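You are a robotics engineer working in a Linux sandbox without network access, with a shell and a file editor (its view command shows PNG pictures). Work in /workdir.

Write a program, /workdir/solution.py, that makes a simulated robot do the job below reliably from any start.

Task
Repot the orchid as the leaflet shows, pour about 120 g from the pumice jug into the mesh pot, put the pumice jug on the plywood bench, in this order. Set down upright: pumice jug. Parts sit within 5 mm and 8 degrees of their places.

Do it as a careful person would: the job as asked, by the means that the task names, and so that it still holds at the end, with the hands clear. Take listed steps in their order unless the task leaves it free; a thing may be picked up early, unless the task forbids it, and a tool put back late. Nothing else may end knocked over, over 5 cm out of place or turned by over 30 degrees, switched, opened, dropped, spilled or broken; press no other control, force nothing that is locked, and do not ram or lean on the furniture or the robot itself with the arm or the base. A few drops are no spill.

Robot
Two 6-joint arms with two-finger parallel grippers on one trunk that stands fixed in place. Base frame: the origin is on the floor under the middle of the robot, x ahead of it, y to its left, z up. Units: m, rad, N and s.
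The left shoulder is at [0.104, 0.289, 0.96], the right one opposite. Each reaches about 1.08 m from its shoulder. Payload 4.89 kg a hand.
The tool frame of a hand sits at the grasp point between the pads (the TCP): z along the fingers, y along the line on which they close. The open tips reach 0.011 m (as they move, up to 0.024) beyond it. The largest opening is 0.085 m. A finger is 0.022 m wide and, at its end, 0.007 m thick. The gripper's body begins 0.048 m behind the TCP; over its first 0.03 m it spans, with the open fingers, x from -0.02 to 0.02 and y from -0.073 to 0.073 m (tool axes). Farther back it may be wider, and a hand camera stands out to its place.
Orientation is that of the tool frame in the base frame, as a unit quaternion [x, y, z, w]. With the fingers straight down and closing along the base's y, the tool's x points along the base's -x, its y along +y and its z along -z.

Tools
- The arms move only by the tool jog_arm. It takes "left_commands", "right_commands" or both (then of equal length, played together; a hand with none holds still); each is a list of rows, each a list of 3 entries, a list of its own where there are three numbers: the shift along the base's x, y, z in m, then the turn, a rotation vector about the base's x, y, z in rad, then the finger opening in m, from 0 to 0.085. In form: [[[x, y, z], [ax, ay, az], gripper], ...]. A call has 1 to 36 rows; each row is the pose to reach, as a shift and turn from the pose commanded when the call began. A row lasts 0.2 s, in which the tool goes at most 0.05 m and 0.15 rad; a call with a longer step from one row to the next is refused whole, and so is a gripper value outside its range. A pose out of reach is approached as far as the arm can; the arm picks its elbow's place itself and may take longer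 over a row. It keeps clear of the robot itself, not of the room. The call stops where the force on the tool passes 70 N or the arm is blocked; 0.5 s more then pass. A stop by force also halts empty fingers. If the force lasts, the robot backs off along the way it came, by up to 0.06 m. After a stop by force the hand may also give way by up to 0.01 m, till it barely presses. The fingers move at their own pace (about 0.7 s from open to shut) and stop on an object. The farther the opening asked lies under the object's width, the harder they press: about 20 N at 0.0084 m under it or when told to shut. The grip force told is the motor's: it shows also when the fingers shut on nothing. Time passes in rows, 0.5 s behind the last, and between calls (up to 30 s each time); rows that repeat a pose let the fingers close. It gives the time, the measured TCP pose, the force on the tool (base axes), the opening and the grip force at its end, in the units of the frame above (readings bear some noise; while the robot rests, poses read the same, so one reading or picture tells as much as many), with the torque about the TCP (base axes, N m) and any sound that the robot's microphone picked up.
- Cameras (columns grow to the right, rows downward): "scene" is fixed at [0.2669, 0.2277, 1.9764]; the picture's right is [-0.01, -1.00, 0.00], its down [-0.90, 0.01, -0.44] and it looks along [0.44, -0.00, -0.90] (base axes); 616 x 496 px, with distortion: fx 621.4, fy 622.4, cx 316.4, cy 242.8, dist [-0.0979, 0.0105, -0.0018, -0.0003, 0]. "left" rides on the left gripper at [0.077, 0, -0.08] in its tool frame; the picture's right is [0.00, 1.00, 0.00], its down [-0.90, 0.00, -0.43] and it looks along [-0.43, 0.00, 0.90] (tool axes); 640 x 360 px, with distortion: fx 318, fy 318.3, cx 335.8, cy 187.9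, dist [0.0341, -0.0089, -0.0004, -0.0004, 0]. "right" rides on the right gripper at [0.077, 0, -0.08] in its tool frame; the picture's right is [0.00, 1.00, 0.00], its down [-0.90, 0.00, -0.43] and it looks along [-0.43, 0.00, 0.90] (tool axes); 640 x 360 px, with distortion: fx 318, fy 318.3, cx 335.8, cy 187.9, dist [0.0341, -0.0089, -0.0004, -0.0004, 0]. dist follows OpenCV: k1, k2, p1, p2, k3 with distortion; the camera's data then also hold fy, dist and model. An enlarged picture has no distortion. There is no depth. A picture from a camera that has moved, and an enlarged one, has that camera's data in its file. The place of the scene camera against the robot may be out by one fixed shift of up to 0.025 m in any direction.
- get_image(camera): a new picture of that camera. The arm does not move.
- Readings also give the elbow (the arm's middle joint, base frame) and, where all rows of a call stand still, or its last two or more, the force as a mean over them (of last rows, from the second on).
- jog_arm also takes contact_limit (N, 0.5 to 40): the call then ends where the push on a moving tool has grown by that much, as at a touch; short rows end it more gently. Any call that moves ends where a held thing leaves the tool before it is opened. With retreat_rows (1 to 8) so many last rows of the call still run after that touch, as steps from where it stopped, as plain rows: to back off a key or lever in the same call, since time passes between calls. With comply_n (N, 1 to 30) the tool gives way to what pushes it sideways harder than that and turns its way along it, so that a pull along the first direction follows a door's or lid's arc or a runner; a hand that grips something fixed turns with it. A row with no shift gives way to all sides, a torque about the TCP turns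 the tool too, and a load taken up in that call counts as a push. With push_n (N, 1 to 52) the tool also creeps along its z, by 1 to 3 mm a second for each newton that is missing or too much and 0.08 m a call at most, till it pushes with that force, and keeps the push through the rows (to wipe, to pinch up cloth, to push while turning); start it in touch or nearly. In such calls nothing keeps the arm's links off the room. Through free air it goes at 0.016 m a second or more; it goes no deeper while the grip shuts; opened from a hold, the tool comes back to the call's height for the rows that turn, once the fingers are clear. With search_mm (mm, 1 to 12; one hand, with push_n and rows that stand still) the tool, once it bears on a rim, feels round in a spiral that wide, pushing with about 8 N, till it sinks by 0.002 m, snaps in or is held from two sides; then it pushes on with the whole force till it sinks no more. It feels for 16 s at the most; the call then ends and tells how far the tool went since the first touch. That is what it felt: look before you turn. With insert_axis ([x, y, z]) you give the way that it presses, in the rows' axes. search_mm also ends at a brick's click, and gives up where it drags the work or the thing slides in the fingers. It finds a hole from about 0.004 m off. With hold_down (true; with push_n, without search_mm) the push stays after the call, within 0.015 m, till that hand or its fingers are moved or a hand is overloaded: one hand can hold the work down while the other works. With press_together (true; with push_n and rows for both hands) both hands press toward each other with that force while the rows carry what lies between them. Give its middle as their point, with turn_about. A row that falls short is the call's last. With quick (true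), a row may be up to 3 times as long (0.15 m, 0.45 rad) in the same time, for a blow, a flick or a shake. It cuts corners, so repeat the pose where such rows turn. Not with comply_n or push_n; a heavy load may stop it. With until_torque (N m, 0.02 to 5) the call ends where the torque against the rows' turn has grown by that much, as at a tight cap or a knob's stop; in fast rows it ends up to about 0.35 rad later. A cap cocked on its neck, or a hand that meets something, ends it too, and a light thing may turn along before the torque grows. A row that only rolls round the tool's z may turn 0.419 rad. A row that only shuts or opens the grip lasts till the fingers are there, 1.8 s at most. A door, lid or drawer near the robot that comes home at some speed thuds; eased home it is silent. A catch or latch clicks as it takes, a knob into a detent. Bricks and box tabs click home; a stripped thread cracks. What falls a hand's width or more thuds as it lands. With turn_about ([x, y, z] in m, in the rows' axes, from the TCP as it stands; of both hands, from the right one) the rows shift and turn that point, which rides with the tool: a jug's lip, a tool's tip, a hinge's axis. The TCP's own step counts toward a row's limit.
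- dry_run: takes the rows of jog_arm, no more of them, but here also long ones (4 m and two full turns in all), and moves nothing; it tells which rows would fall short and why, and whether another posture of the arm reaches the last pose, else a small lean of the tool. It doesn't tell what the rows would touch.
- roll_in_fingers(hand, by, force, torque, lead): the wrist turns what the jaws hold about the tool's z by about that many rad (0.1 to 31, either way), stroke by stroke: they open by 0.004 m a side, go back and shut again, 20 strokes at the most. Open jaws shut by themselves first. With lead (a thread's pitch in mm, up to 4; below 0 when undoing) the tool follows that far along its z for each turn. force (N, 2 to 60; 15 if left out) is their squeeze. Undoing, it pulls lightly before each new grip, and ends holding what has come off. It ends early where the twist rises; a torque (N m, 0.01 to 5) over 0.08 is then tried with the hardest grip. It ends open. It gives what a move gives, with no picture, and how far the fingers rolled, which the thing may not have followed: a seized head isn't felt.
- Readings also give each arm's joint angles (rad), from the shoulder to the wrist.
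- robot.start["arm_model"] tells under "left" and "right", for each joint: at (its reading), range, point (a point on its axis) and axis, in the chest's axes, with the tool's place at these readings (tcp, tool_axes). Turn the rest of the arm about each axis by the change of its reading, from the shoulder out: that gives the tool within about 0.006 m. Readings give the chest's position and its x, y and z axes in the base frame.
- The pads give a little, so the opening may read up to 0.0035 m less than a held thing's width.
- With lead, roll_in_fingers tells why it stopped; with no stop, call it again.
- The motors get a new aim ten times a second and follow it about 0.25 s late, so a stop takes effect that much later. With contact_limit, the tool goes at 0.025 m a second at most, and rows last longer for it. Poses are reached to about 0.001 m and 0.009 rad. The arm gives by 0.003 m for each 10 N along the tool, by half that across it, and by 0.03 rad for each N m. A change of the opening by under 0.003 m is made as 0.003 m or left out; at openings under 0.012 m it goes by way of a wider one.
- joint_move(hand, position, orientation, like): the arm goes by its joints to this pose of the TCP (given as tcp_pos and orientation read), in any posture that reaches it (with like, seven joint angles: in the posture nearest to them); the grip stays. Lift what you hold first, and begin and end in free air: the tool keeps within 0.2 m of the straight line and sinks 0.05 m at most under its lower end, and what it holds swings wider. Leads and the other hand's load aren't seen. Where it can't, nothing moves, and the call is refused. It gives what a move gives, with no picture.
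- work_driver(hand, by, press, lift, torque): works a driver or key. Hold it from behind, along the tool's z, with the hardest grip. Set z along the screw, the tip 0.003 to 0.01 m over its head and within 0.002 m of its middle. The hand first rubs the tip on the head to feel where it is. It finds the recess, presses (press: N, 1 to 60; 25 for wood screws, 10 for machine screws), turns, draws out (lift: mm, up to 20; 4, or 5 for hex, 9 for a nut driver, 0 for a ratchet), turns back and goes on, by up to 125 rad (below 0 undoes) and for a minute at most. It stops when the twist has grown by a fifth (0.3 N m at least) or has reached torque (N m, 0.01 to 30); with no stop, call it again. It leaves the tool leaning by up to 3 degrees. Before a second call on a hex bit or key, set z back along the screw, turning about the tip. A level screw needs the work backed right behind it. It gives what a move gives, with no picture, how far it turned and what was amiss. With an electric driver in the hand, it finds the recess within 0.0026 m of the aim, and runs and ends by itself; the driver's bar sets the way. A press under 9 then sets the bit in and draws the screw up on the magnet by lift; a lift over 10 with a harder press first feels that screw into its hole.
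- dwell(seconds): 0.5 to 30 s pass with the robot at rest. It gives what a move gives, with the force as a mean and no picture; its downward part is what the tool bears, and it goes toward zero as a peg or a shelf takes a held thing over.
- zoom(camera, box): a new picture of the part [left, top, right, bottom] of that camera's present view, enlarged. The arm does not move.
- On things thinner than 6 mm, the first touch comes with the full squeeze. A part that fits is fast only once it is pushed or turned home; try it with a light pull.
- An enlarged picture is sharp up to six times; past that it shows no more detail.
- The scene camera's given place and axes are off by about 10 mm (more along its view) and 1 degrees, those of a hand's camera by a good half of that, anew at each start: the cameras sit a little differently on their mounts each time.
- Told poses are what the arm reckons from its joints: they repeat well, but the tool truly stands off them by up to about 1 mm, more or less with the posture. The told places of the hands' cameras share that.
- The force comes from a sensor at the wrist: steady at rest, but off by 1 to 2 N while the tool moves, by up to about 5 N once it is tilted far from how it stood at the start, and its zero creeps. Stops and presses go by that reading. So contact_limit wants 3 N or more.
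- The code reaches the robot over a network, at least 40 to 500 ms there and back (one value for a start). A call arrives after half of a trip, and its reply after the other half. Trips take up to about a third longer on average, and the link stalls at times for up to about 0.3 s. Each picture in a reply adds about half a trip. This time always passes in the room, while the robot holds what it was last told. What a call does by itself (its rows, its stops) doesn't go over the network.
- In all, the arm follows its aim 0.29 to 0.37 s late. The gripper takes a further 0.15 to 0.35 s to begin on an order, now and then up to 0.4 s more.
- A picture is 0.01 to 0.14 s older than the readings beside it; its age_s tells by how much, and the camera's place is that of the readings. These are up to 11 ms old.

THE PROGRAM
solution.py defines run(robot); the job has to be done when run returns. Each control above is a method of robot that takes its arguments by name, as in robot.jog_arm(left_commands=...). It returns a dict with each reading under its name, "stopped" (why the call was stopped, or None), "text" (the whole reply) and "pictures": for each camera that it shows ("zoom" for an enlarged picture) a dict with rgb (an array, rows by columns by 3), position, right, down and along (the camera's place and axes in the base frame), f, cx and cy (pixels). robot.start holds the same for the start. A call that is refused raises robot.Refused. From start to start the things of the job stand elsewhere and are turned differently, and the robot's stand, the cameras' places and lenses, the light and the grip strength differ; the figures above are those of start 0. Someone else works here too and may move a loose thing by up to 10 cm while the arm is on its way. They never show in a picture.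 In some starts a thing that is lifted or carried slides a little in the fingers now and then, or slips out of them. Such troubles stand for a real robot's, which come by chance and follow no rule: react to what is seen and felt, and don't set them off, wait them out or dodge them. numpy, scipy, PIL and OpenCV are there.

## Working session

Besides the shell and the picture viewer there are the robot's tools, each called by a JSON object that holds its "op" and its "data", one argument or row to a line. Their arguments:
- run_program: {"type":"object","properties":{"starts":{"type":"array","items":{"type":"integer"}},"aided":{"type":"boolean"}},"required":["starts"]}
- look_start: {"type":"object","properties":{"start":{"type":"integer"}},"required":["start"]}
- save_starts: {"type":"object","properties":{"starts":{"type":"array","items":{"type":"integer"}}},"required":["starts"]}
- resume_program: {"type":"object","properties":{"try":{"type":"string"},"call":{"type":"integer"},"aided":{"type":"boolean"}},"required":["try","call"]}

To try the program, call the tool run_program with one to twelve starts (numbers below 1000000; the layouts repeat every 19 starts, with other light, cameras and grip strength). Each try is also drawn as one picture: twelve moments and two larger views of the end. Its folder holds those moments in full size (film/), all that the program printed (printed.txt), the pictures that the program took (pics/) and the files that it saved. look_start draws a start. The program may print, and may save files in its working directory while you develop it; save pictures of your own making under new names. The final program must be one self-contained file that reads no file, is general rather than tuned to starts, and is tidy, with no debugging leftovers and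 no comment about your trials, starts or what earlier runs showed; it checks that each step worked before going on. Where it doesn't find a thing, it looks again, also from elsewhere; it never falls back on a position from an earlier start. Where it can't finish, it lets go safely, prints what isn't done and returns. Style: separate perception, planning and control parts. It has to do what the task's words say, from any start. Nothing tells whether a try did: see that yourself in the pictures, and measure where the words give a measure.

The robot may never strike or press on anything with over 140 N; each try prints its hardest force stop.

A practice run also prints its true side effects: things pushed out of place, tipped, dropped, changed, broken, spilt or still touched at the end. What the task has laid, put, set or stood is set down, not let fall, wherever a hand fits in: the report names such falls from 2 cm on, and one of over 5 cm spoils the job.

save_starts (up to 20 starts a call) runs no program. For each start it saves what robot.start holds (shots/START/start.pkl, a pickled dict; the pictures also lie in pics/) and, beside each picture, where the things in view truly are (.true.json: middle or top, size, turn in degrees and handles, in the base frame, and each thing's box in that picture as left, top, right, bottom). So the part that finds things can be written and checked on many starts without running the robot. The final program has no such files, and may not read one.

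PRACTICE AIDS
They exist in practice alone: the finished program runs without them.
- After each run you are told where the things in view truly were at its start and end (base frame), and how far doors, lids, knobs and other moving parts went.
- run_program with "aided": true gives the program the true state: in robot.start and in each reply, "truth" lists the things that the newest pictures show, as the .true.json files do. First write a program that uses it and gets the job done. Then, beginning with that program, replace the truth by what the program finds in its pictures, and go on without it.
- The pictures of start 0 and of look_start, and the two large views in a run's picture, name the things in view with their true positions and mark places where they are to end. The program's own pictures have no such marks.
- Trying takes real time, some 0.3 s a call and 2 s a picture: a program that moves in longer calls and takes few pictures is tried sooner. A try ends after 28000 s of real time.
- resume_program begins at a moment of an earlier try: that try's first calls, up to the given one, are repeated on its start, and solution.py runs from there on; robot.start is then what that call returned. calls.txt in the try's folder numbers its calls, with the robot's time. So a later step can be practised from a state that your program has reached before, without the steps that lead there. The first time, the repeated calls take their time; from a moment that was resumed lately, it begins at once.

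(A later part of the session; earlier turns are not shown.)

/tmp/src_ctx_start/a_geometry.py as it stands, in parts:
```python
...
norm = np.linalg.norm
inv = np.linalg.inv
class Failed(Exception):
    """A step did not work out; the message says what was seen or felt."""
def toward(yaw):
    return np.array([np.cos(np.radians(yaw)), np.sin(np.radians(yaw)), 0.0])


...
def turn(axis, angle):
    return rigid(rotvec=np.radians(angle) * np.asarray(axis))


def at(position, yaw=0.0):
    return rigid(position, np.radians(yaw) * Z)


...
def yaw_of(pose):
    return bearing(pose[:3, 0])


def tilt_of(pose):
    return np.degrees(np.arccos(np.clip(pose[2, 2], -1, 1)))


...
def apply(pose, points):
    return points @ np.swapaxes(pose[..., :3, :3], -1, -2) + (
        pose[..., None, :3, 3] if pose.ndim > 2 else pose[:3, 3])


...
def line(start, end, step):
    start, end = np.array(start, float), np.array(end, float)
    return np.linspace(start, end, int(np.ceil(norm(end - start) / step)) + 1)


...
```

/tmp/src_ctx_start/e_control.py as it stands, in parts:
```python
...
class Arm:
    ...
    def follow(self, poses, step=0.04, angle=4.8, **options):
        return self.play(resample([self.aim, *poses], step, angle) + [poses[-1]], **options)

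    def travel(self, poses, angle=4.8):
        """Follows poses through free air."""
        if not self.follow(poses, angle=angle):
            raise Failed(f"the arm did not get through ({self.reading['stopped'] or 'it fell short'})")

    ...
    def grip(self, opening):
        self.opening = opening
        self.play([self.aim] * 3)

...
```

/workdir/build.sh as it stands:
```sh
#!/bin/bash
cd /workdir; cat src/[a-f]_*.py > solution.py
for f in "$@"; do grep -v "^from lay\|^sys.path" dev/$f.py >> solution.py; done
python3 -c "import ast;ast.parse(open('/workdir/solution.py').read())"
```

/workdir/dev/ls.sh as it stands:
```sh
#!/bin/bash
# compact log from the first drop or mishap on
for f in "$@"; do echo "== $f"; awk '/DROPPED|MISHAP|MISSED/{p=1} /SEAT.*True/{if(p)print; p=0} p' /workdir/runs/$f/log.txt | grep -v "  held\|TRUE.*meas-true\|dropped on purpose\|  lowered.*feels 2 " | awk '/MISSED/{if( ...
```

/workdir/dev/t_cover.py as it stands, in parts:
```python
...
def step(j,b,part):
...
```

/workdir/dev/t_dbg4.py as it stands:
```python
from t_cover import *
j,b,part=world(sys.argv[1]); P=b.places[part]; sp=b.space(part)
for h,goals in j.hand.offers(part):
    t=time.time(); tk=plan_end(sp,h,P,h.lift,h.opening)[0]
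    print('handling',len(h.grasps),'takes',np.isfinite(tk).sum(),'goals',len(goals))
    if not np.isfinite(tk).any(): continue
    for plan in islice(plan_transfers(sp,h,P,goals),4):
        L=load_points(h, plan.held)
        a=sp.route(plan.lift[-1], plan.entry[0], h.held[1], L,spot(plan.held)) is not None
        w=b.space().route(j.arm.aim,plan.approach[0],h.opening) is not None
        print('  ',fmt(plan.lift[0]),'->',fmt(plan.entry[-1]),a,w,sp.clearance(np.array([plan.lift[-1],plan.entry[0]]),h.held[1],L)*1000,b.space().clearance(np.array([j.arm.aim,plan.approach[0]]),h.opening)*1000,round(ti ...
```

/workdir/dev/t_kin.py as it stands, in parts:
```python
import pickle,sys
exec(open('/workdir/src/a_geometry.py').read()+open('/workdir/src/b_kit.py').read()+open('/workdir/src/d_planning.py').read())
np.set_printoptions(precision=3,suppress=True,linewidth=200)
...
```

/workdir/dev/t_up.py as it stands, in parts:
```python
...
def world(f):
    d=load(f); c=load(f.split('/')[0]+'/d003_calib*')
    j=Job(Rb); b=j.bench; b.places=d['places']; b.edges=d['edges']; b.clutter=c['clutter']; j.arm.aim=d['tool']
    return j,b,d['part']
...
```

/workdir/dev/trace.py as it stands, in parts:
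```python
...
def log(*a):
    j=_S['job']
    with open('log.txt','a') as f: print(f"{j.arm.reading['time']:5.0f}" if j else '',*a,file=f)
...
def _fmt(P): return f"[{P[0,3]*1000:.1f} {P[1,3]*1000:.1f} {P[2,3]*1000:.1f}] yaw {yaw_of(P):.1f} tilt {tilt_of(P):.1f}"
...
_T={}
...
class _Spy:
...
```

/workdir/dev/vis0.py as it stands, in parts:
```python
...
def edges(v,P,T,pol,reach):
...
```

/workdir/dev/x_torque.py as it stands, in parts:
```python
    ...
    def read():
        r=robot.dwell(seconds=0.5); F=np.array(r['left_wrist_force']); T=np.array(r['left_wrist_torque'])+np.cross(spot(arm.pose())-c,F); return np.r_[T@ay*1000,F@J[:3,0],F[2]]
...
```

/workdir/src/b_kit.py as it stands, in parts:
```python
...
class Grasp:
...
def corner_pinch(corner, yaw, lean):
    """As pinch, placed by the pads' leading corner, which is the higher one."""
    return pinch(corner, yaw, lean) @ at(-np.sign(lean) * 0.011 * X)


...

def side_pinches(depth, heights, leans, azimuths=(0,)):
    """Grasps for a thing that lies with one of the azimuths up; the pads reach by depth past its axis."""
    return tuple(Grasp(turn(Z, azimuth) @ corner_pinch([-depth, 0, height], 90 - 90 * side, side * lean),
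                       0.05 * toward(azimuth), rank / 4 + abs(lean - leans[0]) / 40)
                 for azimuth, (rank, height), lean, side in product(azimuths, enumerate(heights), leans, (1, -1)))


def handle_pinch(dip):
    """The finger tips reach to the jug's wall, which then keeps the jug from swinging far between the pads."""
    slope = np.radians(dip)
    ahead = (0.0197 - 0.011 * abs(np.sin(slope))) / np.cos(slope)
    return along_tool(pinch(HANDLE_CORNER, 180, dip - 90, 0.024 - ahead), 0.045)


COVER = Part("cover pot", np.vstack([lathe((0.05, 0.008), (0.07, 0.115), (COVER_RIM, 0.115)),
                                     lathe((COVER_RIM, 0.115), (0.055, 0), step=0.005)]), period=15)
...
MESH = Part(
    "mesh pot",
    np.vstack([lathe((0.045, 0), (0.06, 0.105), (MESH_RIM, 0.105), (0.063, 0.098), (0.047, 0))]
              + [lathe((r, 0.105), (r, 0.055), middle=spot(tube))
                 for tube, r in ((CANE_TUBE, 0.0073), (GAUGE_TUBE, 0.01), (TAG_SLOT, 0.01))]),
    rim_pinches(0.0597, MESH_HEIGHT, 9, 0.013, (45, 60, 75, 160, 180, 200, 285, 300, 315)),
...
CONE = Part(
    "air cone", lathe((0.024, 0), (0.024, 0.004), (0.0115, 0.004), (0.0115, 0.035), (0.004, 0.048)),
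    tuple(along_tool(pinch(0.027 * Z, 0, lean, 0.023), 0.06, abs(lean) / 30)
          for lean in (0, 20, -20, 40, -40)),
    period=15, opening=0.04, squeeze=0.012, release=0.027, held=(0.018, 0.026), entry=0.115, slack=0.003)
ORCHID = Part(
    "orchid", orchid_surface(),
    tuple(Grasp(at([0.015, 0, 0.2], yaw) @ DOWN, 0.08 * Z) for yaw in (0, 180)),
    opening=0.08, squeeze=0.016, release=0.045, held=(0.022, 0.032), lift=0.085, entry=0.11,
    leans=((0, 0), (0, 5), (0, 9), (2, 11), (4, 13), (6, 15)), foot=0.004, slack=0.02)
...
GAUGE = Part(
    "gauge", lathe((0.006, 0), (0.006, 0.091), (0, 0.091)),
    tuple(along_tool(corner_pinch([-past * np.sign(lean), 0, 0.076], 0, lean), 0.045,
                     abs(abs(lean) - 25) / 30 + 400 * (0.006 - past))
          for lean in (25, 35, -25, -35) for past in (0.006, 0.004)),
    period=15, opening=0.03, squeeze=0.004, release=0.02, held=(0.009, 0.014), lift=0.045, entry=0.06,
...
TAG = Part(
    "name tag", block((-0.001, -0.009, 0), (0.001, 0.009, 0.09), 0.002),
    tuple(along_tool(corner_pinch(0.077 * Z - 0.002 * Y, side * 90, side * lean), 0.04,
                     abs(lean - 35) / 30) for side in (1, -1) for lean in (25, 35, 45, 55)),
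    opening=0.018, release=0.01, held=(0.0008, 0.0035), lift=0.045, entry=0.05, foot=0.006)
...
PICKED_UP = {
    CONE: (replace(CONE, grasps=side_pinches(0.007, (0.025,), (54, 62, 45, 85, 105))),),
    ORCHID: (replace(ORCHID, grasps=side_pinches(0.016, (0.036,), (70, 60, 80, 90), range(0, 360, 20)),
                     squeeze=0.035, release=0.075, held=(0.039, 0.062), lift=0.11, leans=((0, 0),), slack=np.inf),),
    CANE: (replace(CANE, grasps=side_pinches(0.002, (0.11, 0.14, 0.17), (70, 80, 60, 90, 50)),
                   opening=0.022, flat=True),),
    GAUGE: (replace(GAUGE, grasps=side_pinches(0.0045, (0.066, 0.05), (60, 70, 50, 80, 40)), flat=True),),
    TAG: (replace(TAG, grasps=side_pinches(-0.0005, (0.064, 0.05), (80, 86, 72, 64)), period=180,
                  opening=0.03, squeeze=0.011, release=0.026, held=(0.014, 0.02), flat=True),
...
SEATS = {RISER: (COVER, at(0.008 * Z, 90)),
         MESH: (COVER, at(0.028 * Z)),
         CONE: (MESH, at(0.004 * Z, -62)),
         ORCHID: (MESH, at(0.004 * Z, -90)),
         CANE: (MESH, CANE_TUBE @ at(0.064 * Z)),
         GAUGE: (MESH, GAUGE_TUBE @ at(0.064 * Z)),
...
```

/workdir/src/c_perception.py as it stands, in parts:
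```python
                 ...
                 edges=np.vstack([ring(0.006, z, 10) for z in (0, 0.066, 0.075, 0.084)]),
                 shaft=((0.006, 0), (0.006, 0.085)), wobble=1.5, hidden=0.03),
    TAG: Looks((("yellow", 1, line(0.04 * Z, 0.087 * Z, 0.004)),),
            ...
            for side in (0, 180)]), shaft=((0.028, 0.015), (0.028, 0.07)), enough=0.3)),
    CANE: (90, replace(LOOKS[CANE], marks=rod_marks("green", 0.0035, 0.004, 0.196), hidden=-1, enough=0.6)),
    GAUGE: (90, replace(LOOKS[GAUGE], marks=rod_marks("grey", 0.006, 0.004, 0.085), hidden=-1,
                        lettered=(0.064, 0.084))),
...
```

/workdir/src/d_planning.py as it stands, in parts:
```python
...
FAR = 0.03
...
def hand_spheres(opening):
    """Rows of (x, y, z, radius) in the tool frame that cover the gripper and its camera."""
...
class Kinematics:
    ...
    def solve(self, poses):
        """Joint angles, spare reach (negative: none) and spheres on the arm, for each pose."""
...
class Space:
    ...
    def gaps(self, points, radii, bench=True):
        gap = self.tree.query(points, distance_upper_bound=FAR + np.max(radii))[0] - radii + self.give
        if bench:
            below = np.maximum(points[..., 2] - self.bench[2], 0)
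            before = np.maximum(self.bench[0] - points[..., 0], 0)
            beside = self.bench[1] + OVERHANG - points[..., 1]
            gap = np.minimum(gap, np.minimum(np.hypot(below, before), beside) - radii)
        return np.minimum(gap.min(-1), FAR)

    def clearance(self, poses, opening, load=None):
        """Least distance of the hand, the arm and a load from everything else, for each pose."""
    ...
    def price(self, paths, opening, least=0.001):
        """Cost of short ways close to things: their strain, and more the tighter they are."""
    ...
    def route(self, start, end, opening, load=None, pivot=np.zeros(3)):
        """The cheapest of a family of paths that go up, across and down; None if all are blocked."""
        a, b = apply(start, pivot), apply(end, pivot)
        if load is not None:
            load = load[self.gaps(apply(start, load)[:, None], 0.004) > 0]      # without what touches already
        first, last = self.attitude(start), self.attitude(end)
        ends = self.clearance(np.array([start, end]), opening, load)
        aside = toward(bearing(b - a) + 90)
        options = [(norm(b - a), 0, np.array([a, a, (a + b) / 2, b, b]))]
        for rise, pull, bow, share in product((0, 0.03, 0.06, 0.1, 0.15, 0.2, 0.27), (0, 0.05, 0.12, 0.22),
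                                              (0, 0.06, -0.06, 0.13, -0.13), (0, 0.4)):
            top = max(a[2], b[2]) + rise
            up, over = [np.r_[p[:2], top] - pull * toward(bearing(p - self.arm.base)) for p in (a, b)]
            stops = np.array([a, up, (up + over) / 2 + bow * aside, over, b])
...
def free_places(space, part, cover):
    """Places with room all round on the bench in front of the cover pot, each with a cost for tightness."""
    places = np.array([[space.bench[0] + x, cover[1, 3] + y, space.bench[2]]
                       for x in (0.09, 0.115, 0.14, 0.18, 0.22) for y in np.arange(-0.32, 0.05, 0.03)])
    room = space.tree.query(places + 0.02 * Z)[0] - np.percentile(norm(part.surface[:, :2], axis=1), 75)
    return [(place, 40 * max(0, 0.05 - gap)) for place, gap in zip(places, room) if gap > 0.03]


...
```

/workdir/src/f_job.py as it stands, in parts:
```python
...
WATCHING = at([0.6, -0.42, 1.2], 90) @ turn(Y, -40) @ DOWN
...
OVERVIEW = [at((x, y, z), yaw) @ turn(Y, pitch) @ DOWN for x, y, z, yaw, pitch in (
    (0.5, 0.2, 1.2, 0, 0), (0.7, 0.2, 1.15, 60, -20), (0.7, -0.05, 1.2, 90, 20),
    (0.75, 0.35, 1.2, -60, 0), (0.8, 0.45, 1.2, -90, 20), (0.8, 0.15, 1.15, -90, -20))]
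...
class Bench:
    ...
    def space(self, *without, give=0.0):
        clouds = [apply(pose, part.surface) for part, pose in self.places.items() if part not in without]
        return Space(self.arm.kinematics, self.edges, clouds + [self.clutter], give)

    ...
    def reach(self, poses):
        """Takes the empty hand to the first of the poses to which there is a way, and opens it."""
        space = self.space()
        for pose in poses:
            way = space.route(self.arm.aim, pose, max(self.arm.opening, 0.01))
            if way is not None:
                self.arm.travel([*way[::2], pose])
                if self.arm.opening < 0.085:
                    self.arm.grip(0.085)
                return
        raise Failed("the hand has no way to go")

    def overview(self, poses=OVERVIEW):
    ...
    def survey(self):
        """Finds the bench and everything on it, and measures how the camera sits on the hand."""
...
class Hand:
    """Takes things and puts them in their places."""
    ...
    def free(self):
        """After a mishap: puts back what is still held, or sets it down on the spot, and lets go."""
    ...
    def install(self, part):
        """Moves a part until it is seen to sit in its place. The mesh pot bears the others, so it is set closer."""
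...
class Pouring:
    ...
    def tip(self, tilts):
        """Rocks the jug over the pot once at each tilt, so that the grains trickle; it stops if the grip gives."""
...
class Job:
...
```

```bash
cd /workdir; python3 - <<'EOF'
d=open('src/d_planning.py').read()
d=d.replace('''            load = load[self.gaps(apply(start, load)[:, None], 0.004) > 0]      # without what touches already
''','''            room = self.gaps(apply(start, load)[:, None], 0.004)
            load = load if room.min() > 0 else load[room > 0.02]        # where it touches already, it may brush
''')
d=d.replace("return np.minimum(gap.min(-1), FAR)","return gap.min(-1, initial=FAR)")
open('src/d_planning.py','w').write(d)
EOF
cat > dev/x_lay.py <<'EOF'

DROPS={}
_carry=Hand.carry
def _laying(h,tool):
    part=h.plan.part
    if part not in DROPS: return _carry(h,tool)
    rng=DROPS.pop(part); arm=h.arm; b=h.bench; sp=b.space(part); pl=free_places(sp,part,b.places[COVER])
    for _ in range(60):
        p=pl[rng.integers(len(pl))][0]; d=rng.uniform(0,360)
        if p[0]<b.edges[0]+0.11: continue
        P=at(p+(0.02+0.5*np.percentile(norm(part.surface[:,:2],axis=1),75))*Z)@turn(toward(d),{'mesh pot':50,'air cone':75}.get(part.name,35))@at((0,0,0),yaw_of(b.places[part]))
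        L=P@inv(P); tip=p+part.height*1.05*toward(d-90)
        if sp.gaps(line(p,tip,0.01)+0.02*Z,0.0,bench=False)<0.029 or tip[0]<b.edges[0]+0.02: continue
        T=P@inv(h.plan.held)
        if not np.isfinite(sp.price(T[None,None],part.opening,0.01)[0]): continue
        try: _carry(h,T)
        except Failed: continue
        arm.grip(part.opening); arm.follow([at(-0.06*T[:3,2])@T],0.02); arm.grip(part.squeeze)
        log('DROPPED',part.name,_fmt(P)); raise Failed('dropped on purpose')
    log('no place to lay',part.name); return _carry(h,tool)
Hand.carry=_laying
def run(robot):
    _T.update({t['name']:t for t in robot.start.get('truth') or []}); rng=np.random.default_rng(int(robot.start['pictures']['scene']['rgb'][::7,::7].sum()))
    robot=_Spy(robot); job=Job(robot); b=job.bench; h=job.hand; arm=job.arm
    job.watcher.follow([WATCHING]); arm.follow(OVERVIEW[:1]); b.survey(); res=[]
    for part in SEATS:
        if part in WHICH: DROPS[part]=rng
        for k in range(3):
            try: h.install(part); res.append(part.name+f' ok{k}'); break
            except Failed as f: h.free()
        else:
            res.append(part.name+' FAILED')
            if part==MESH: break
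    print(res)
WHICH=(CONE,ORCHID,GAUGE,TAG)
EOF
./build.sh trace x_lay; cd dev; python3 t_dbg4.py 056_start1/d032* | head -3
```

```text
handling 2 takes 0 goals 24
handling 144 takes 14 goals 24
   [800.5 399.0 784.8] yaw -39.4 tilt 158.3 -> [649.4 160.0 774.6] yaw -50.0 tilt 120.0 True True [-2.8 30. ] [30. 22.] 3
```

{"op": "run_program", "data": {
  "starts": [0,4,6,7],
  "aided": true
}}

```text
start 0: the program ran to its end; ended at 1973 s after 558 calls; force stops 0; side effects: rp orchid on the floor; picture: runs/057_start0/film.png
truly, at the start (base frame, m): pot riser middle [0.803, 0.106, 0.75], turned -85.0 degrees; mesh pot middle [1.034, -0.022, 0.793], turned -64.0 degrees; air cone middle [0.72, 0.225, 0.764], turned -78.0 degrees; potbound orchid middle [0.818, 0.441, 0.869], turned -89.0 degrees; green cane middle [0.738, 0.448, 0.846], turned -90.0 degrees; water level gauge middle [0.735, 0.401, 0.791], turned -90.0 degrees; yellow name tag middle [0.736, 0.351, 0.791], turned -90.0 degrees; pumice jug middle [0.76, -0.043, 0.803], turned 111.0 degrees; plywood bench top [0.96, -0.079, 0.74], turned -90.0 degrees
truly, at the end (base frame, m): mesh pot middle [0.882, 0.262, 0.821], turned -90.0 degrees; air cone middle [0.881, 0.263, 0.796], turned 115.0 degrees; potbound orchid middle [0.068, 0.446, 0.024], turned 81.0 degrees; green cane middle [0.932, 0.263, 0.932], turned -98.0 degrees; water level gauge middle [0.861, 0.222, 0.877], turned -69.0 degrees; yellow name tag middle [0.859, 0.306, 0.887], turned 28.0 degrees; pumice jug middle [0.76, -0.043, 0.803], turned 111.0 degrees; plywood bench top [0.96, -0.079, 0.74], turned -90.0 degrees; glazed cover pot middle [0.88, 0.261, 0.798], turned -90.0 degrees; outgrown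 clear pot middle [0.818, 0.437, 0.776], turned -89.0 degrees; leaflet middle [1.125, 0.332, 0.873], turned -103.0 degrees; yellow riser middle [0.75, -0.31, 0.792], turned -90.0 degrees; pressure gauge middle [0.75, -0.362, 0.771], turned -90.0 degrees
['riser ok0', 'mesh pot ok0', 'air cone ok1', 'orchid FAILED', 'cane ok0', 'gauge ok1', 'name tag ok2']

start 4: the program ran to its end; ended at 1630 s after 491 calls; force stops 0; side effects: none; picture: runs/057_start4/film.png
truly, at the start (base frame, m): pot riser middle [0.561, 0.068, 0.75], turned 163.0 degrees; mesh pot middle [0.761, 0.061, 0.793], turned -107.0 degrees; air cone middle [0.599, 0.194, 0.764], turned -157.0 degrees; potbound orchid middle [0.767, 0.494, 0.869], turned -96.0 degrees; green cane middle [0.588, 0.449, 0.846], turned -90.0 degrees; water level gauge middle [0.585, 0.401, 0.791], turned -90.0 degrees; yellow name tag middle [0.586, 0.351, 0.791], turned -90.0 degrees; pumice jug middle [0.575, -0.068, 0.803], turned 173.0 degrees; plywood bench top [0.81, -0.079, 0.74], turned -90.0 degrees; green riser middle [0.6, -0.206, 0.807], turned -90.0 degrees; red riser middle [0.6, -0.154, 0.784], turned -90.0 degrees; blue riser middle [0.6, -0.258, 0.799], turned -90.0 degrees; yellow riser middle [0.6, -0.31, 0.792], turned -90.0 degrees
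truly, at the end (base frame, m): mesh pot middle [0.729, 0.261, 0.821], turned -89.0 degrees; potbound orchid middle [0.73, 0.265, 0.902], turned -90.0 degrees; green cane middle [0.775, 0.261, 0.932], turned -98.0 degrees; water level gauge middle [0.709, 0.039, 0.746], turned -32.0 degrees; yellow name tag middle [0.558, 0.073, 0.741], turned 56.0 degrees; pumice jug middle [0.575, -0.068, 0.803], turned 173.0 degrees; plywood bench top [0.81, -0.079, 0.74], turned -90.0 degrees; red riser middle [0.6, -0.154, 0.784], turned -90.0 degrees; glazed cover pot middle [0.73, 0.261, 0.798], turned -90.0 degrees; green riser middle [0.6, -0.206, 0.807], turned -90.0 degrees; yellow mist nozzle middle [0.73, -0.144, 0.755], turned -90.0 degrees; red mist nozzle middle [0.79, -0.144, 0.755], turned -90.0 degrees; green mist nozzle middle [0.73, -0.199, 0.755], turned -90.0 degrees; blue riser middle [0.6, -0.258, 0.799], turned -90.0 degrees; blue mist nozzle middle [0.79, -0.199, 0.755], turned -90.0 degrees; yellow riser middle [0.6, -0.31, 0.792], turned -90.0 degrees
['riser ok0', 'mesh pot ok0', 'air cone ok0', 'orchid ok1', 'cane ok0', 'gauge FAILED', 'name tag FAILED']

start 6: the program ran to its end; ended at 1436 s after 442 calls; force stops 0; side effects: none; picture: runs/057_start6/film.png
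truly, at the start (base frame, m): pot riser middle [0.664, 0.198, 0.75], turned 101.0 degrees; mesh pot middle [0.931, -0.049, 0.793], turned -73.0 degrees; air cone middle [0.701, 0.414, 0.764], turned -64.0 degrees; potbound orchid middle [0.902, 0.394, 0.869], turned -125.0 degrees; green cane middle [0.738, 0.349, 0.846], turned -90.0 degrees; water level gauge middle [0.735, 0.301, 0.791], turned -90.0 degrees; yellow name tag middle [0.736, 0.251, 0.791], turned -90.0 degrees; pumice jug middle [0.769, -0.057, 0.803], turned -123.0 degrees; plywood bench top [0.96, -0.179, 0.74], turned -90.0 degrees
truly, at the end (base frame, m): mesh pot middle [0.882, 0.161, 0.821], turned -91.0 degrees; potbound orchid middle [0.881, 0.167, 0.902], turned -89.0 degrees; green cane middle [0.93, 0.158, 0.932], turned -95.0 degrees; water level gauge middle [0.861, 0.122, 0.877], turned -56.0 degrees; yellow name tag middle [0.771, 0.123, 0.741], turned -17.0 degrees; pumice jug middle [0.769, -0.057, 0.803], turned -123.0 degrees; plywood bench top [0.96, -0.179, 0.74], turned -90.0 degrees; glazed cover pot middle [0.887, 0.163, 0.798], turned -95.0 degrees; outgrown clear pot middle [0.9, 0.391, 0.776], turned -125.0 degrees; leaflet middle [1.128, 0.135, 0.873], turned -91.0 degrees; red riser middle [0.75, -0.254, 0.784], turned -90.0 degrees; yellow mist nozzle middle [0.88, -0.244, 0.755], turned -90.0 degrees; blue riser middle [0.75, -0.358, 0.799], turned -90.0 degrees; yellow riser middle [0.75, -0.41, 0.792], turned -90.0 degrees; green riser middle [0.75, -0.306, 0.807], turned -90.0 degrees; red mist nozzle middle [0.94, -0.244, 0.755], turned -90.0 degrees
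['riser ok0', 'mesh pot ok0', 'air cone ok0', 'orchid ok2', 'cane ok0', 'gauge ok1', 'name tag FAILED']

start 7: the program ran to its end; ended at 1245 s after 352 calls; force stops 0; side effects: none; picture: runs/057_start7/film.png
truly, at the start (base frame, m): pot riser middle [0.528, 0.074, 0.75], turned -95.0 degrees; mesh pot middle [0.685, -0.109, 0.793], turned -75.0 degrees; air cone middle [0.626, 0.027, 0.764], turned -89.0 degrees; potbound orchid middle [0.733, 0.372, 0.869], turned -122.0 degrees; green cane middle [0.538, 0.349, 0.846], turned -90.0 degrees; water level gauge middle [0.535, 0.301, 0.791], turned -90.0 degrees; yellow name tag middle [0.536, 0.251, 0.791], turned -90.0 degrees; pumice jug middle [0.454, -0.132, 0.803], turned -119.0 degrees; plywood bench top [0.76, -0.179, 0.74], turned -90.0 degrees; glazed cover pot middle [0.68, 0.161, 0.798], turned -90.0 degrees; outgrown clear pot middle [0.731, 0.368, 0.776], turned -122.0 degrees; green riser middle [0.55, -0.306, 0.807], turned -90.0 degrees; red riser middle [0.55, -0.254, 0.784], turned -90.0 degrees
truly, at the end (base frame, m): mesh pot middle [0.68, 0.162, 0.821], turned -89.0 degrees; potbound orchid middle [0.681, 0.166, 0.902], turned -89.0 degrees; green cane middle [0.725, 0.162, 0.932], turned -98.0 degrees; water level gauge middle [0.535, 0.301, 0.791], turned 79.0 degrees; yellow name tag middle [0.534, 0.251, 0.791], turned -90.0 degrees; pumice jug middle [0.454, -0.132, 0.803], turned -119.0 degrees; plywood bench top [0.76, -0.179, 0.74], turned -90.0 degrees; outgrown clear pot middle [0.731, 0.368, 0.776], turned -122.0 degrees; glazed cover pot middle [0.68, 0.161, 0.798], turned -90.0 degrees; blue riser middle [0.55, -0.358, 0.799], turned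 -90.0 degrees; yellow riser middle [0.55, -0.41, 0.792], turned -90.0 degrees; green riser middle [0.55, -0.306, 0.807], turned -90.0 degrees; pressure gauge middle [0.55, -0.462, 0.771], turned -90.0 degrees; leaflet middle [0.977, 0.078, 0.873], turned -94.0 degrees; red riser middle [0.55, -0.254, 0.784], turned -90.0 degrees
['riser ok0', 'mesh pot ok0', 'air cone ok0', 'orchid ok1', 'cane ok0', 'gauge FAILED', 'name tag FAILED']
```

```bash
cd /workdir; for s in 0 4 6 7; do dev/ls.sh 057_start$s | grep -v "search\|MISSED\|look cane\|took cane" | sed 's/ | w/ w/; s/\.[0-9]\b//g' | head -44 | cut -c1-100; done
```

```text
== 057_start0
 311 DROPPED air cone [727 120 772] yaw 45 tilt 75
 328 TRUE air cone mid err [29 81 9] tilt 110 at [-190 -117 15]
 425 look air cone [713 136 764] yaw 159 tilt 110 su 0.73
 444 took air cone w 0.0229 F 19 yaw 159 tilt 109
 480 look air cone [752 151 741] yaw 13 tilt 0 su 1.00
 499 took air cone w 0.0229 F 20 yaw -60 tilt 179
 516 lowered air cone feels 3 [-1 3. -2] tilt 0
 533 look air cone [882 263 773] yaw 14 tilt 0 su 0.95 0.80 SEAT [-1. 0 0] 0 True
 577 DROPPED orchid [727 210 782] yaw -92 tilt 35
 601 TRUE orchid mid err [751. -6 844] tilt 94 at [-813 185 -716]
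 879 MISHAP the orchid is not to be found w 0.0853 [652 -126 1078] yaw 150 tilt 171 None
 1179 MISHAP the orchid is not to be found w 0.0853 [1061 304 1077] yaw 45 tilt 125 None
 1290 DROPPED gauge [832 150 763] yaw 5 tilt 35
 1309 TRUE gauge mid err [-42 229 46] tilt 90 at [-102 -89 5]
 1438 look gauge [816 144 746] yaw -36 tilt 89 su 0.88
 1458 took gauge w 0.0115 F 14 yaw -35 tilt 125
 1491 look gauge [735 400 746] yaw -0 tilt 0 su 0.94
 1508 took gauge w 0.012 F 13 yaw 179 tilt 155
 1536 look gauge [861 221 833] yaw 0 tilt 0 su 0.87 0.74 SEAT [ 0 -0 0] -0 True
 1576 DROPPED name tag [727 120 763] yaw 173 tilt 35
 1598 TRUE name tag mid err [-33 202 51] tilt 90 at [-111 -112 0]
 1730 look name tag [753 106 741] yaw -18 tilt 89 su 1.00
 1759 took name tag w 0.0176 F 19 yaw -114 tilt 170
 1803 look name tag [745 145 741] yaw 37 tilt 90 su 0.98
 1831 took name tag w 0.0181 F 19 yaw -23 tilt 154
 1834 MISHAP the arm did not get through (stopped in row 13 (left hand): the held thing left the too
 1865 look name tag [708 193 741] yaw -102 tilt 90 su 0.97
 1886 took name tag w 0.0181 F 19 yaw -0 tilt 154
 1922 look name tag [735 350 747] yaw 178 tilt 0 su 0.94
 1938 took name tag w 0.0021 F 13 yaw 87 tilt 144
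 1972 look name tag [859 305 842] yaw 118 tilt 2 su 0.83 0.74 SEAT [ 0 -0. -0] -0 True
== 057_start4
 316 DROPPED orchid [583 60 782] yaw -91 tilt 35
 342 TRUE orchid mid err [ 17 369 105] tilt 95 at [ 18 -136 23]
 491 look orchid [622 139 774] yaw 85 tilt 95 su 0.50
 515 near orchid [621 142 777] yaw 85 tilt 95 0.45
 524 took orchid w 0.0561 F 42 yaw 6 tilt 139
 581 look orchid [607 151 735] yaw 90 tilt 0 su 0.61 0.59 0.58
 601 took orchid w 0.0269 F 38 yaw -89 tilt 179
 644 look orchid [730 260 772] yaw -89 tilt 0 su 0.80 0.55 SEAT [-0 1 0] -0 True
 754 DROPPED gauge [688 0 762] yaw -2 tilt 35
 771 TRUE gauge mid err [-123. 361 45] tilt 90 at [ -21 -221 6]
 885 look gauge [684 0 745] yaw -122 tilt 89 su 0.80
 885 MISHAP there is no way to move the gauge w 0.0853 [679 30 863] yaw -171 tilt 175 None
 928 look gauge [685 0 745] yaw -122 tilt 90 su 0.86
 928 MISHAP there is no way to move the gauge w 0.0853 [735 43 862] yaw 7 tilt 175 None
 967 look name tag [585 350 744] yaw 179 tilt 0 su 0.95
 983 took name tag w 0.0021 F 35 yaw 88 tilt 145
 993 DROPPED name tag [608 30 763] yaw 173 tilt 35
 1016 TRUE name tag mid err [-66 289 48] tilt 90 at [ -77 -199 1]
 1132 look name tag [624 25 740] yaw 124 tilt 89 su 0.81
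 1160 took name tag w 0.0181 F 41 yaw 50 tilt 162
 1194 look name tag [594 14 740] yaw -138 tilt 90 su 1.00
 1213 took name tag w 0.0181 F 31 yaw 142 tilt 154
 1244 look name tag [596 78 740] yaw -119 tilt 90 su 0.92
 1264 took name tag w 0.0181 F 42 yaw 147 tilt 154
 1294 look name tag [598 141 740] yaw -107 tilt 89 su 0.96
 1314 took name tag w 0.0181 F 42 yaw 153 tilt 153
 1346 look name tag [600 205 740] yaw 13 tilt 89 su 1.00
 1366 took name tag w 0.0181 F 41 yaw 159 tilt 154
 1378 MISHAP the name tag does not sit in its place w 0.0265 [541 141 816] yaw 150 tilt 154 None
 1396 look name tag [597 109 741] yaw 58 tilt 90 su 0.97
 1416 took name tag w 0.0176 F 30 yaw 149 tilt 154
 1447 look name tag [595 46 741] yaw 56 tilt 90 su 1.00
 1467 took name tag w 0.0176 F 30 yaw 145 tilt 154
 1498 look name tag [596 110 740] yaw -105 tilt 89 su 1.00
 1517 took name tag w 0.0176 F 30 yaw 149 tilt 153
 1548 look name tag [595 46 740] yaw 48 tilt 89 su 1.00
 1568 took name tag w 0.0181 F 41 yaw 145 tilt 154
 1598 look name tag [597 110 740] yaw -50 tilt 89 su 1.00
 1618 took name tag w 0.0181 F 42 yaw 150 tilt 154
 1630 MISHAP the name tag does not sit in its place w 0.0265 [541 83 816] yaw 144 tilt 154 None
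== 057_start6
 287 look mesh pot [918 -142 739] yaw 16 tilt 0 su 0.83
 299 took mesh pot w 0.0032 F 36 yaw -98 tilt 148
 325 look mesh pot [879 161 767] yaw 3 tilt 0 su 0.82 SEAT [-0 -0 -0] 3 True
 492 DROPPED orchid [727 142 782] yaw -122 tilt 35
 515 TRUE orchid mid err [ 57 153 75] tilt 76 at [-36 78 52]
 627 look orchid [750 156 766] yaw -91 tilt 75 su 0.49
 654 MISHAP the fingers met something on their way to the orchid w 0.08 [744 186 826] yaw -142 tilt 
 680 look orchid [749 157 768] yaw -91 tilt 76 su 0.47
 710 took orchid w 0.0553 F 41 yaw -142 tilt 154
 744 look orchid [704 83 736] yaw -135 tilt 0 su 0.76
 763 took orchid w 0.0268 F 41 yaw 44 tilt 179
 800 look orchid [880 163 773] yaw -90 tilt 0 su 0.86 0.65 SEAT [ 0 -2 0] 5 False
 816 took orchid w 0.0268 F 39 yaw 89 tilt 175
 820 lowered orchid feels 1 [-7 2. 1] tilt 2
 843 look orchid [882 164 773] yaw -95 tilt 0 su 0.81 0.65 SEAT [-0 -0 0] 0 True
 990 DROPPED gauge [792 112 763] yaw 3 tilt 35
 1007 TRUE gauge mid err [ 1 175 45] tilt 90 at [-145 -36 5]
 1141 look gauge [777 116 746] yaw -13 tilt 90 su 0.87
 1165 took gauge w 0.0116 F 29 yaw 166 tilt 115
 1194 look gauge [735 301 746] yaw -0 tilt 0 su 0.96
 1210 took gauge w 0.0116 F 29 yaw 179 tilt 155
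 1237 look gauge [860 122 832] yaw 0 tilt 0 su 0.92 0.69 SEAT [0 0 0] 1 True
 1276 DROPPED name tag [752 82 763] yaw 176 tilt 35
 1296 TRUE name tag mid err [-35 129. 50] tilt 90 at [-108 -39 0]
 1404 look name tag [758 80 741] yaw -9 tilt 89 su 0.70
 1404 MISHAP there is no way to move the name tag w 0.0852 [763 99 858] yaw -107 tilt 176 None
 1435 look name tag [758 81 741] yaw -6 tilt 89 su 1.00
 1435 MISHAP there is no way to move the name tag w 0.0852 [762 150 859] yaw 12 tilt 163 None
== 057_start7
 364 DROPPED orchid [535 81 781] yaw -125 tilt 35
 390 TRUE orchid mid err [ 74 422. 103] tilt 94 at [ -22 -212 24]
 554 look orchid [591 60 769] yaw -151 tilt 92 su 0.53
 568 near orchid [590 59 765] yaw -151 tilt 92 0.37
 578 took orchid w 0.055 F 36 yaw -64 tilt 146
 615 look orchid [557 53 735] yaw -135 tilt 0 su 0.63 0.63 0.62
 636 took orchid w 0.0262 F 33 yaw 45 tilt 179
 674 look orchid [682 160 772] yaw -95 tilt 0 su 0.76 0.58 SEAT [1. 2 0] -6 False
 692 took orchid w 0.0269 F 34 yaw 85 tilt 179
 723 look orchid [680 161 772] yaw -88 tilt 0 su 0.82 0.60 SEAT [-0. 0 0] -0 True
 842 DROPPED gauge [640 -68 762] yaw 2 tilt 35
 861 TRUE gauge mid err [-126 414. 45] tilt 90 at [ -18 -274 6]
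 871 look gauge [530 255 745] yaw 5 tilt 1 su 0.34 0.60 0.29
 879 NOT THERE gauge [527 256 745] yaw 5 tilt 1 0.30
 909 look gauge [530 254 744] yaw 14 tilt 1 su 0.52 0.56 0.52
 929 MISHAP the gauge is not in the hand w 0.0048 [531 238 838] yaw -91 tilt 155 None
 1188 look gauge [642 -71 745] yaw 113 tilt 89 su 0.81
 1218 took gauge w 0.0115 F 26 yaw -66 tilt 160
 1245 MISHAP the hand has no way to go w 0.0198 [603 301 809] yaw -179 tilt 110 None
 1245 MISHAP the hand has no way to go w 0.0198 [603 301 809] yaw -179 tilt 110 None
 1245 MISHAP the hand has no way to go w 0.0198 [603 301 809] yaw -179 tilt 110 None
 1245 MISHAP the hand has no way to go w 0.0198 [603 301 809] yaw -179 tilt 110 None
```

```bash
cd /workdir; for p in gauge "name tag" cane "air cone" orchid; do echo -n "$p: "; grep -h "look $p .*SEAT.*True" runs/0[45]*/log.txt | sed 's/.*su //; s/ SEAT.*//' | awk '{m=0; for(i=1;i<NF||i==1;i++) if($i>m)m=$i; print m}' | sort -n | head -8 | xargs; done; cd dev; python3 t_up.py $(ls /workdir/runs/057_start4/*look_gauge* | tail -1 | sed 's#/workdir/runs/##'); python3 t_dbg4.py $(ls /workdir/runs/057_start4/*look_gauge* | tail -1 | sed 's#/workdir/runs/##') | head
```

```text
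gauge: 0.73 0.75 0.77 0.79 0.80 0.81 0.81 0.81
name tag: 0.80 0.80 0.81 0.81 0.82 0.82 0.82 0.82
cane: 0.75 0.83 0.85 0.86 0.86 0.87 0.88 0.88
air cone: 0.88 0.91 0.91 0.93 0.95 0.95 0.95 0.95
orchid: 0.64 0.76 0.78 0.78 0.78 0.79 0.80 0.81
== 057_start4/d040_look_gauge.pkl [685.2 0.2 745.7] yaw -122.1 tilt 90.0 edges [468.  640.  739.8]
cost inf
turn k tooltilt strain bench others itself
[[345.    6.   17.9   0.   -2.1  16.8   9.1]
 [345.    7.   17.9   0.   -2.1  22.9   9.1]
 [345.   17.   17.9   0.   -2.1  24.    9.1]]
goals 1 [45, 21]
handling 8 takes 0 goals 1
handling 20 takes 0 goals 1
handling 8 takes 0 goals 1
handling 20 takes 0 goals 1
handling 8 takes 0 goals 4
handling 20 takes 0 goals 4
```

```bash
cd /workdir/dev; cat > t5.py <<'EOF'
from t_cover import *
j,b,part=world('057_start4/d040*'); P=b.places[part]; print(P[:3,:3].round(2).tolist()); sp=b.space(part); h=PICKED_UP[part][0]
for g in h.grasps[:10:2]+h.grasps[1:2]:
    T=P@g.tool; s=hand_spheres(0.03); q=apply(T,s[:,:3]); k=(q[:,2]-s[:,3]).argmin()
    print(round(180-tilt_of(T)),sp.arm.solve(T)[1].round(3)*1000,sp.clearance(T[None],0.03)*1000,s[k]*1000)
EOF
python3 t5.py
```

```text
[[-0.0, 0.85, 0.53], [-0.0, -0.53, 0.85], [1.0, 0.0, 0.0]]
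30 134.0 [-42.9] [  7.5 -18.5  19.8   3.5]
20 160.0 [-28.] [  7.5 -18.5  19.8   3.5]
40 106.0 [-42.1] [  7.5 -18.5  19.8   3.5]
10 166.0 [-12.8] [  7.5 -18.5  19.8   3.5]
50 81.0 [-42.8] [ 83.   0. -92.  21.]
30 134.0 [-42.9] [ -7.5 -18.5  19.8   3.5]
```

```bash
cd /workdir; python3 - <<'EOF'
k=open('src/b_kit.py').read()
a=k.index("def side_pinches"); b=k.index("def handle_pinch")
k=k[:a]+'''def side_pinches(depth, heights, leans, azimuths=(0,)):
    """Grasps for a thing that lies with one of the azimuths up; the pads reach by depth past its axis."""
    grasps = []
    for azimuth, (rank, height), lean, side in product(azimuths, enumerate(heights), leans, (1, -1)):
        past = depth + 0.022 * min(0, np.cos(np.radians(lean)))
        tool = turn(Z, azimuth) @ corner_pinch([-past, 0, height], 90 - 90 * side, side * lean)
        grasps.append(Grasp(tool, 0.05 * toward(azimuth), rank / 4 + abs(lean - leans[0]) / 40))
    return tuple(grasps)


'''+k[b:]
k=k.replace("(70, 80, 60, 90, 50)","(70, 80, 60, 90, 50, 115)").replace("(60, 70, 50, 80, 40)","(60, 70, 50, 80, 40, 95, 115)")
k=k.replace("side_pinches(-0.0005, (0.064, 0.05), (80, 86, 72, 64))","side_pinches(-0.0005, (0.064, 0.05, 0.08, 0.025), (76, 86, 64, 54, 105))")
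k=k.replace("side_pinches(0.016, (0.036,), (70, 60, 80, 90),","side_pinches(0.016, (0.036,), (70, 60, 80, 95),")
open('src/b_kit.py','w').write(k)
c=open('src/c_perception.py').read()
c=c.replace("wobble=1.5, hidden=0.03),","wobble=1.5, hidden=0.03, enough=0.65),")
c=c.replace("hidden=-1,\n                        lettered=(0.064, 0.084))),","hidden=-1,\n                        enough=0.55, lettered=(0.064, 0.084))),")
open('src/c_perception.py','w').write(c)
EOF
cd dev; cat > t5.py <<'EOF'
from t_cover import *
f=sorted(glob.glob('/workdir/runs/057_start7/*look_gauge*'))
j,b,part=world(f[-1][14:]); b.homes[part]=load(f[0])['places'][part]
plan,g=step(j,b,part); b.places[part]=plan.goal; S=plan.retreat[-1]; print(fmt(plan.entry[-1]),fmt(S),g)
for give in (0,0.004,0.01):
    sp=b.space(give=give); print(give,sp.clearance(S[None],0.02)*1000,sp.arm.solve(S)[1],[sp.route(S,T,0.02) is not None for T in (OVERVIEW[0],OVERVIEW[1],at(0.15*Z)@S,at(0.06*Z)@S,plan.entry[0])])
EOF
python3 t5.py
```

```text
[556.4 301.0 809.8] yaw -180.0 tilt 110.0 [606.4 301.0 809.8] yaw -180.0 tilt 110.0 0
0 [2.4] 0.0753559308954953 [False, False, False, False, False]
0.004 [6.4] 0.0753559308954953 [False, False, True, True, True]
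0.01 [12.4] 0.0753559308954953 [True, True, True, True, True]
```

```bash
cd /workdir; python3 - <<'EOF'
f=open('src/f_job.py').read()
f=f.replace('''        space = self.space()
        for pose in poses:
            way = space.route(self.arm.aim, pose, max(self.arm.opening, 0.01))
            if way is not None:
                self.arm.travel([*way[::2], pose])
                if self.arm.opening < 0.085:
                    self.arm.grip(0.085)
                return
        raise Failed("the hand has no way to go")
''','''        for space, pose in product([self.space(give=give) for give in (0, 0.005, 0.01)], poses):
            way = space.route(self.arm.aim, pose, max(self.arm.opening, 0.01))
            if way is not None:
                self.arm.travel([*way[::2], pose])
                if self.arm.opening < 0.085:
                    self.arm.grip(0.085)
                return
        raise Failed("the hand has no way to go")
''')
f=f.replace("for space, pose in product([self.space(give=give) for give in (0, 0.005, 0.01)], poses):\n            way = space.route(","for give, pose in product((0, 0.005, 0.01), poses):\n            way = self.space(give=give).route(")
open('src/f_job.py','w').write(f)
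EOF
cd dev; (timeout 570 python3 t_cover.py 22 gauge cane > /tmp/o1 2>&1 &) ; timeout 570 python3 t_cover.py 33 "name tag" "air cone"; cat /tmp/o1
```

```text
name tag {'up': 13, 'X': 8, 'lie lie lie': 2, 'lie up': 6} 415 s
gauge {'lie up': 6, 'X': 8, 'up': 6, 'lie* up': 1} 237 s
```

```bash
cd /workdir; pkill -f t_cover; ./build.sh trace; cat > dev/sum.sh <<'EOF'
#!/bin/bash
for d in /workdir/runs/$1_start*; do echo "== $(basename $d)"; grep -h "MISHAP\|MISSED\|NOT THERE\|False\|LOOSE\|search fallen\|feels \([3-9]\|[1-9][0-9]\) " $d/log.txt | sed 's/ | w/ w/; s/  */ /g' | cut -c1-125 | head -${2:-10}; grep -h "TIP\|POURED" $d/log.txt | awk '{printf "%s ", $2=="TIP"? "T"$3 : $3}'; echo; done
EOF
chmod +x dev/sum.sh
```

```text
(no output)
```

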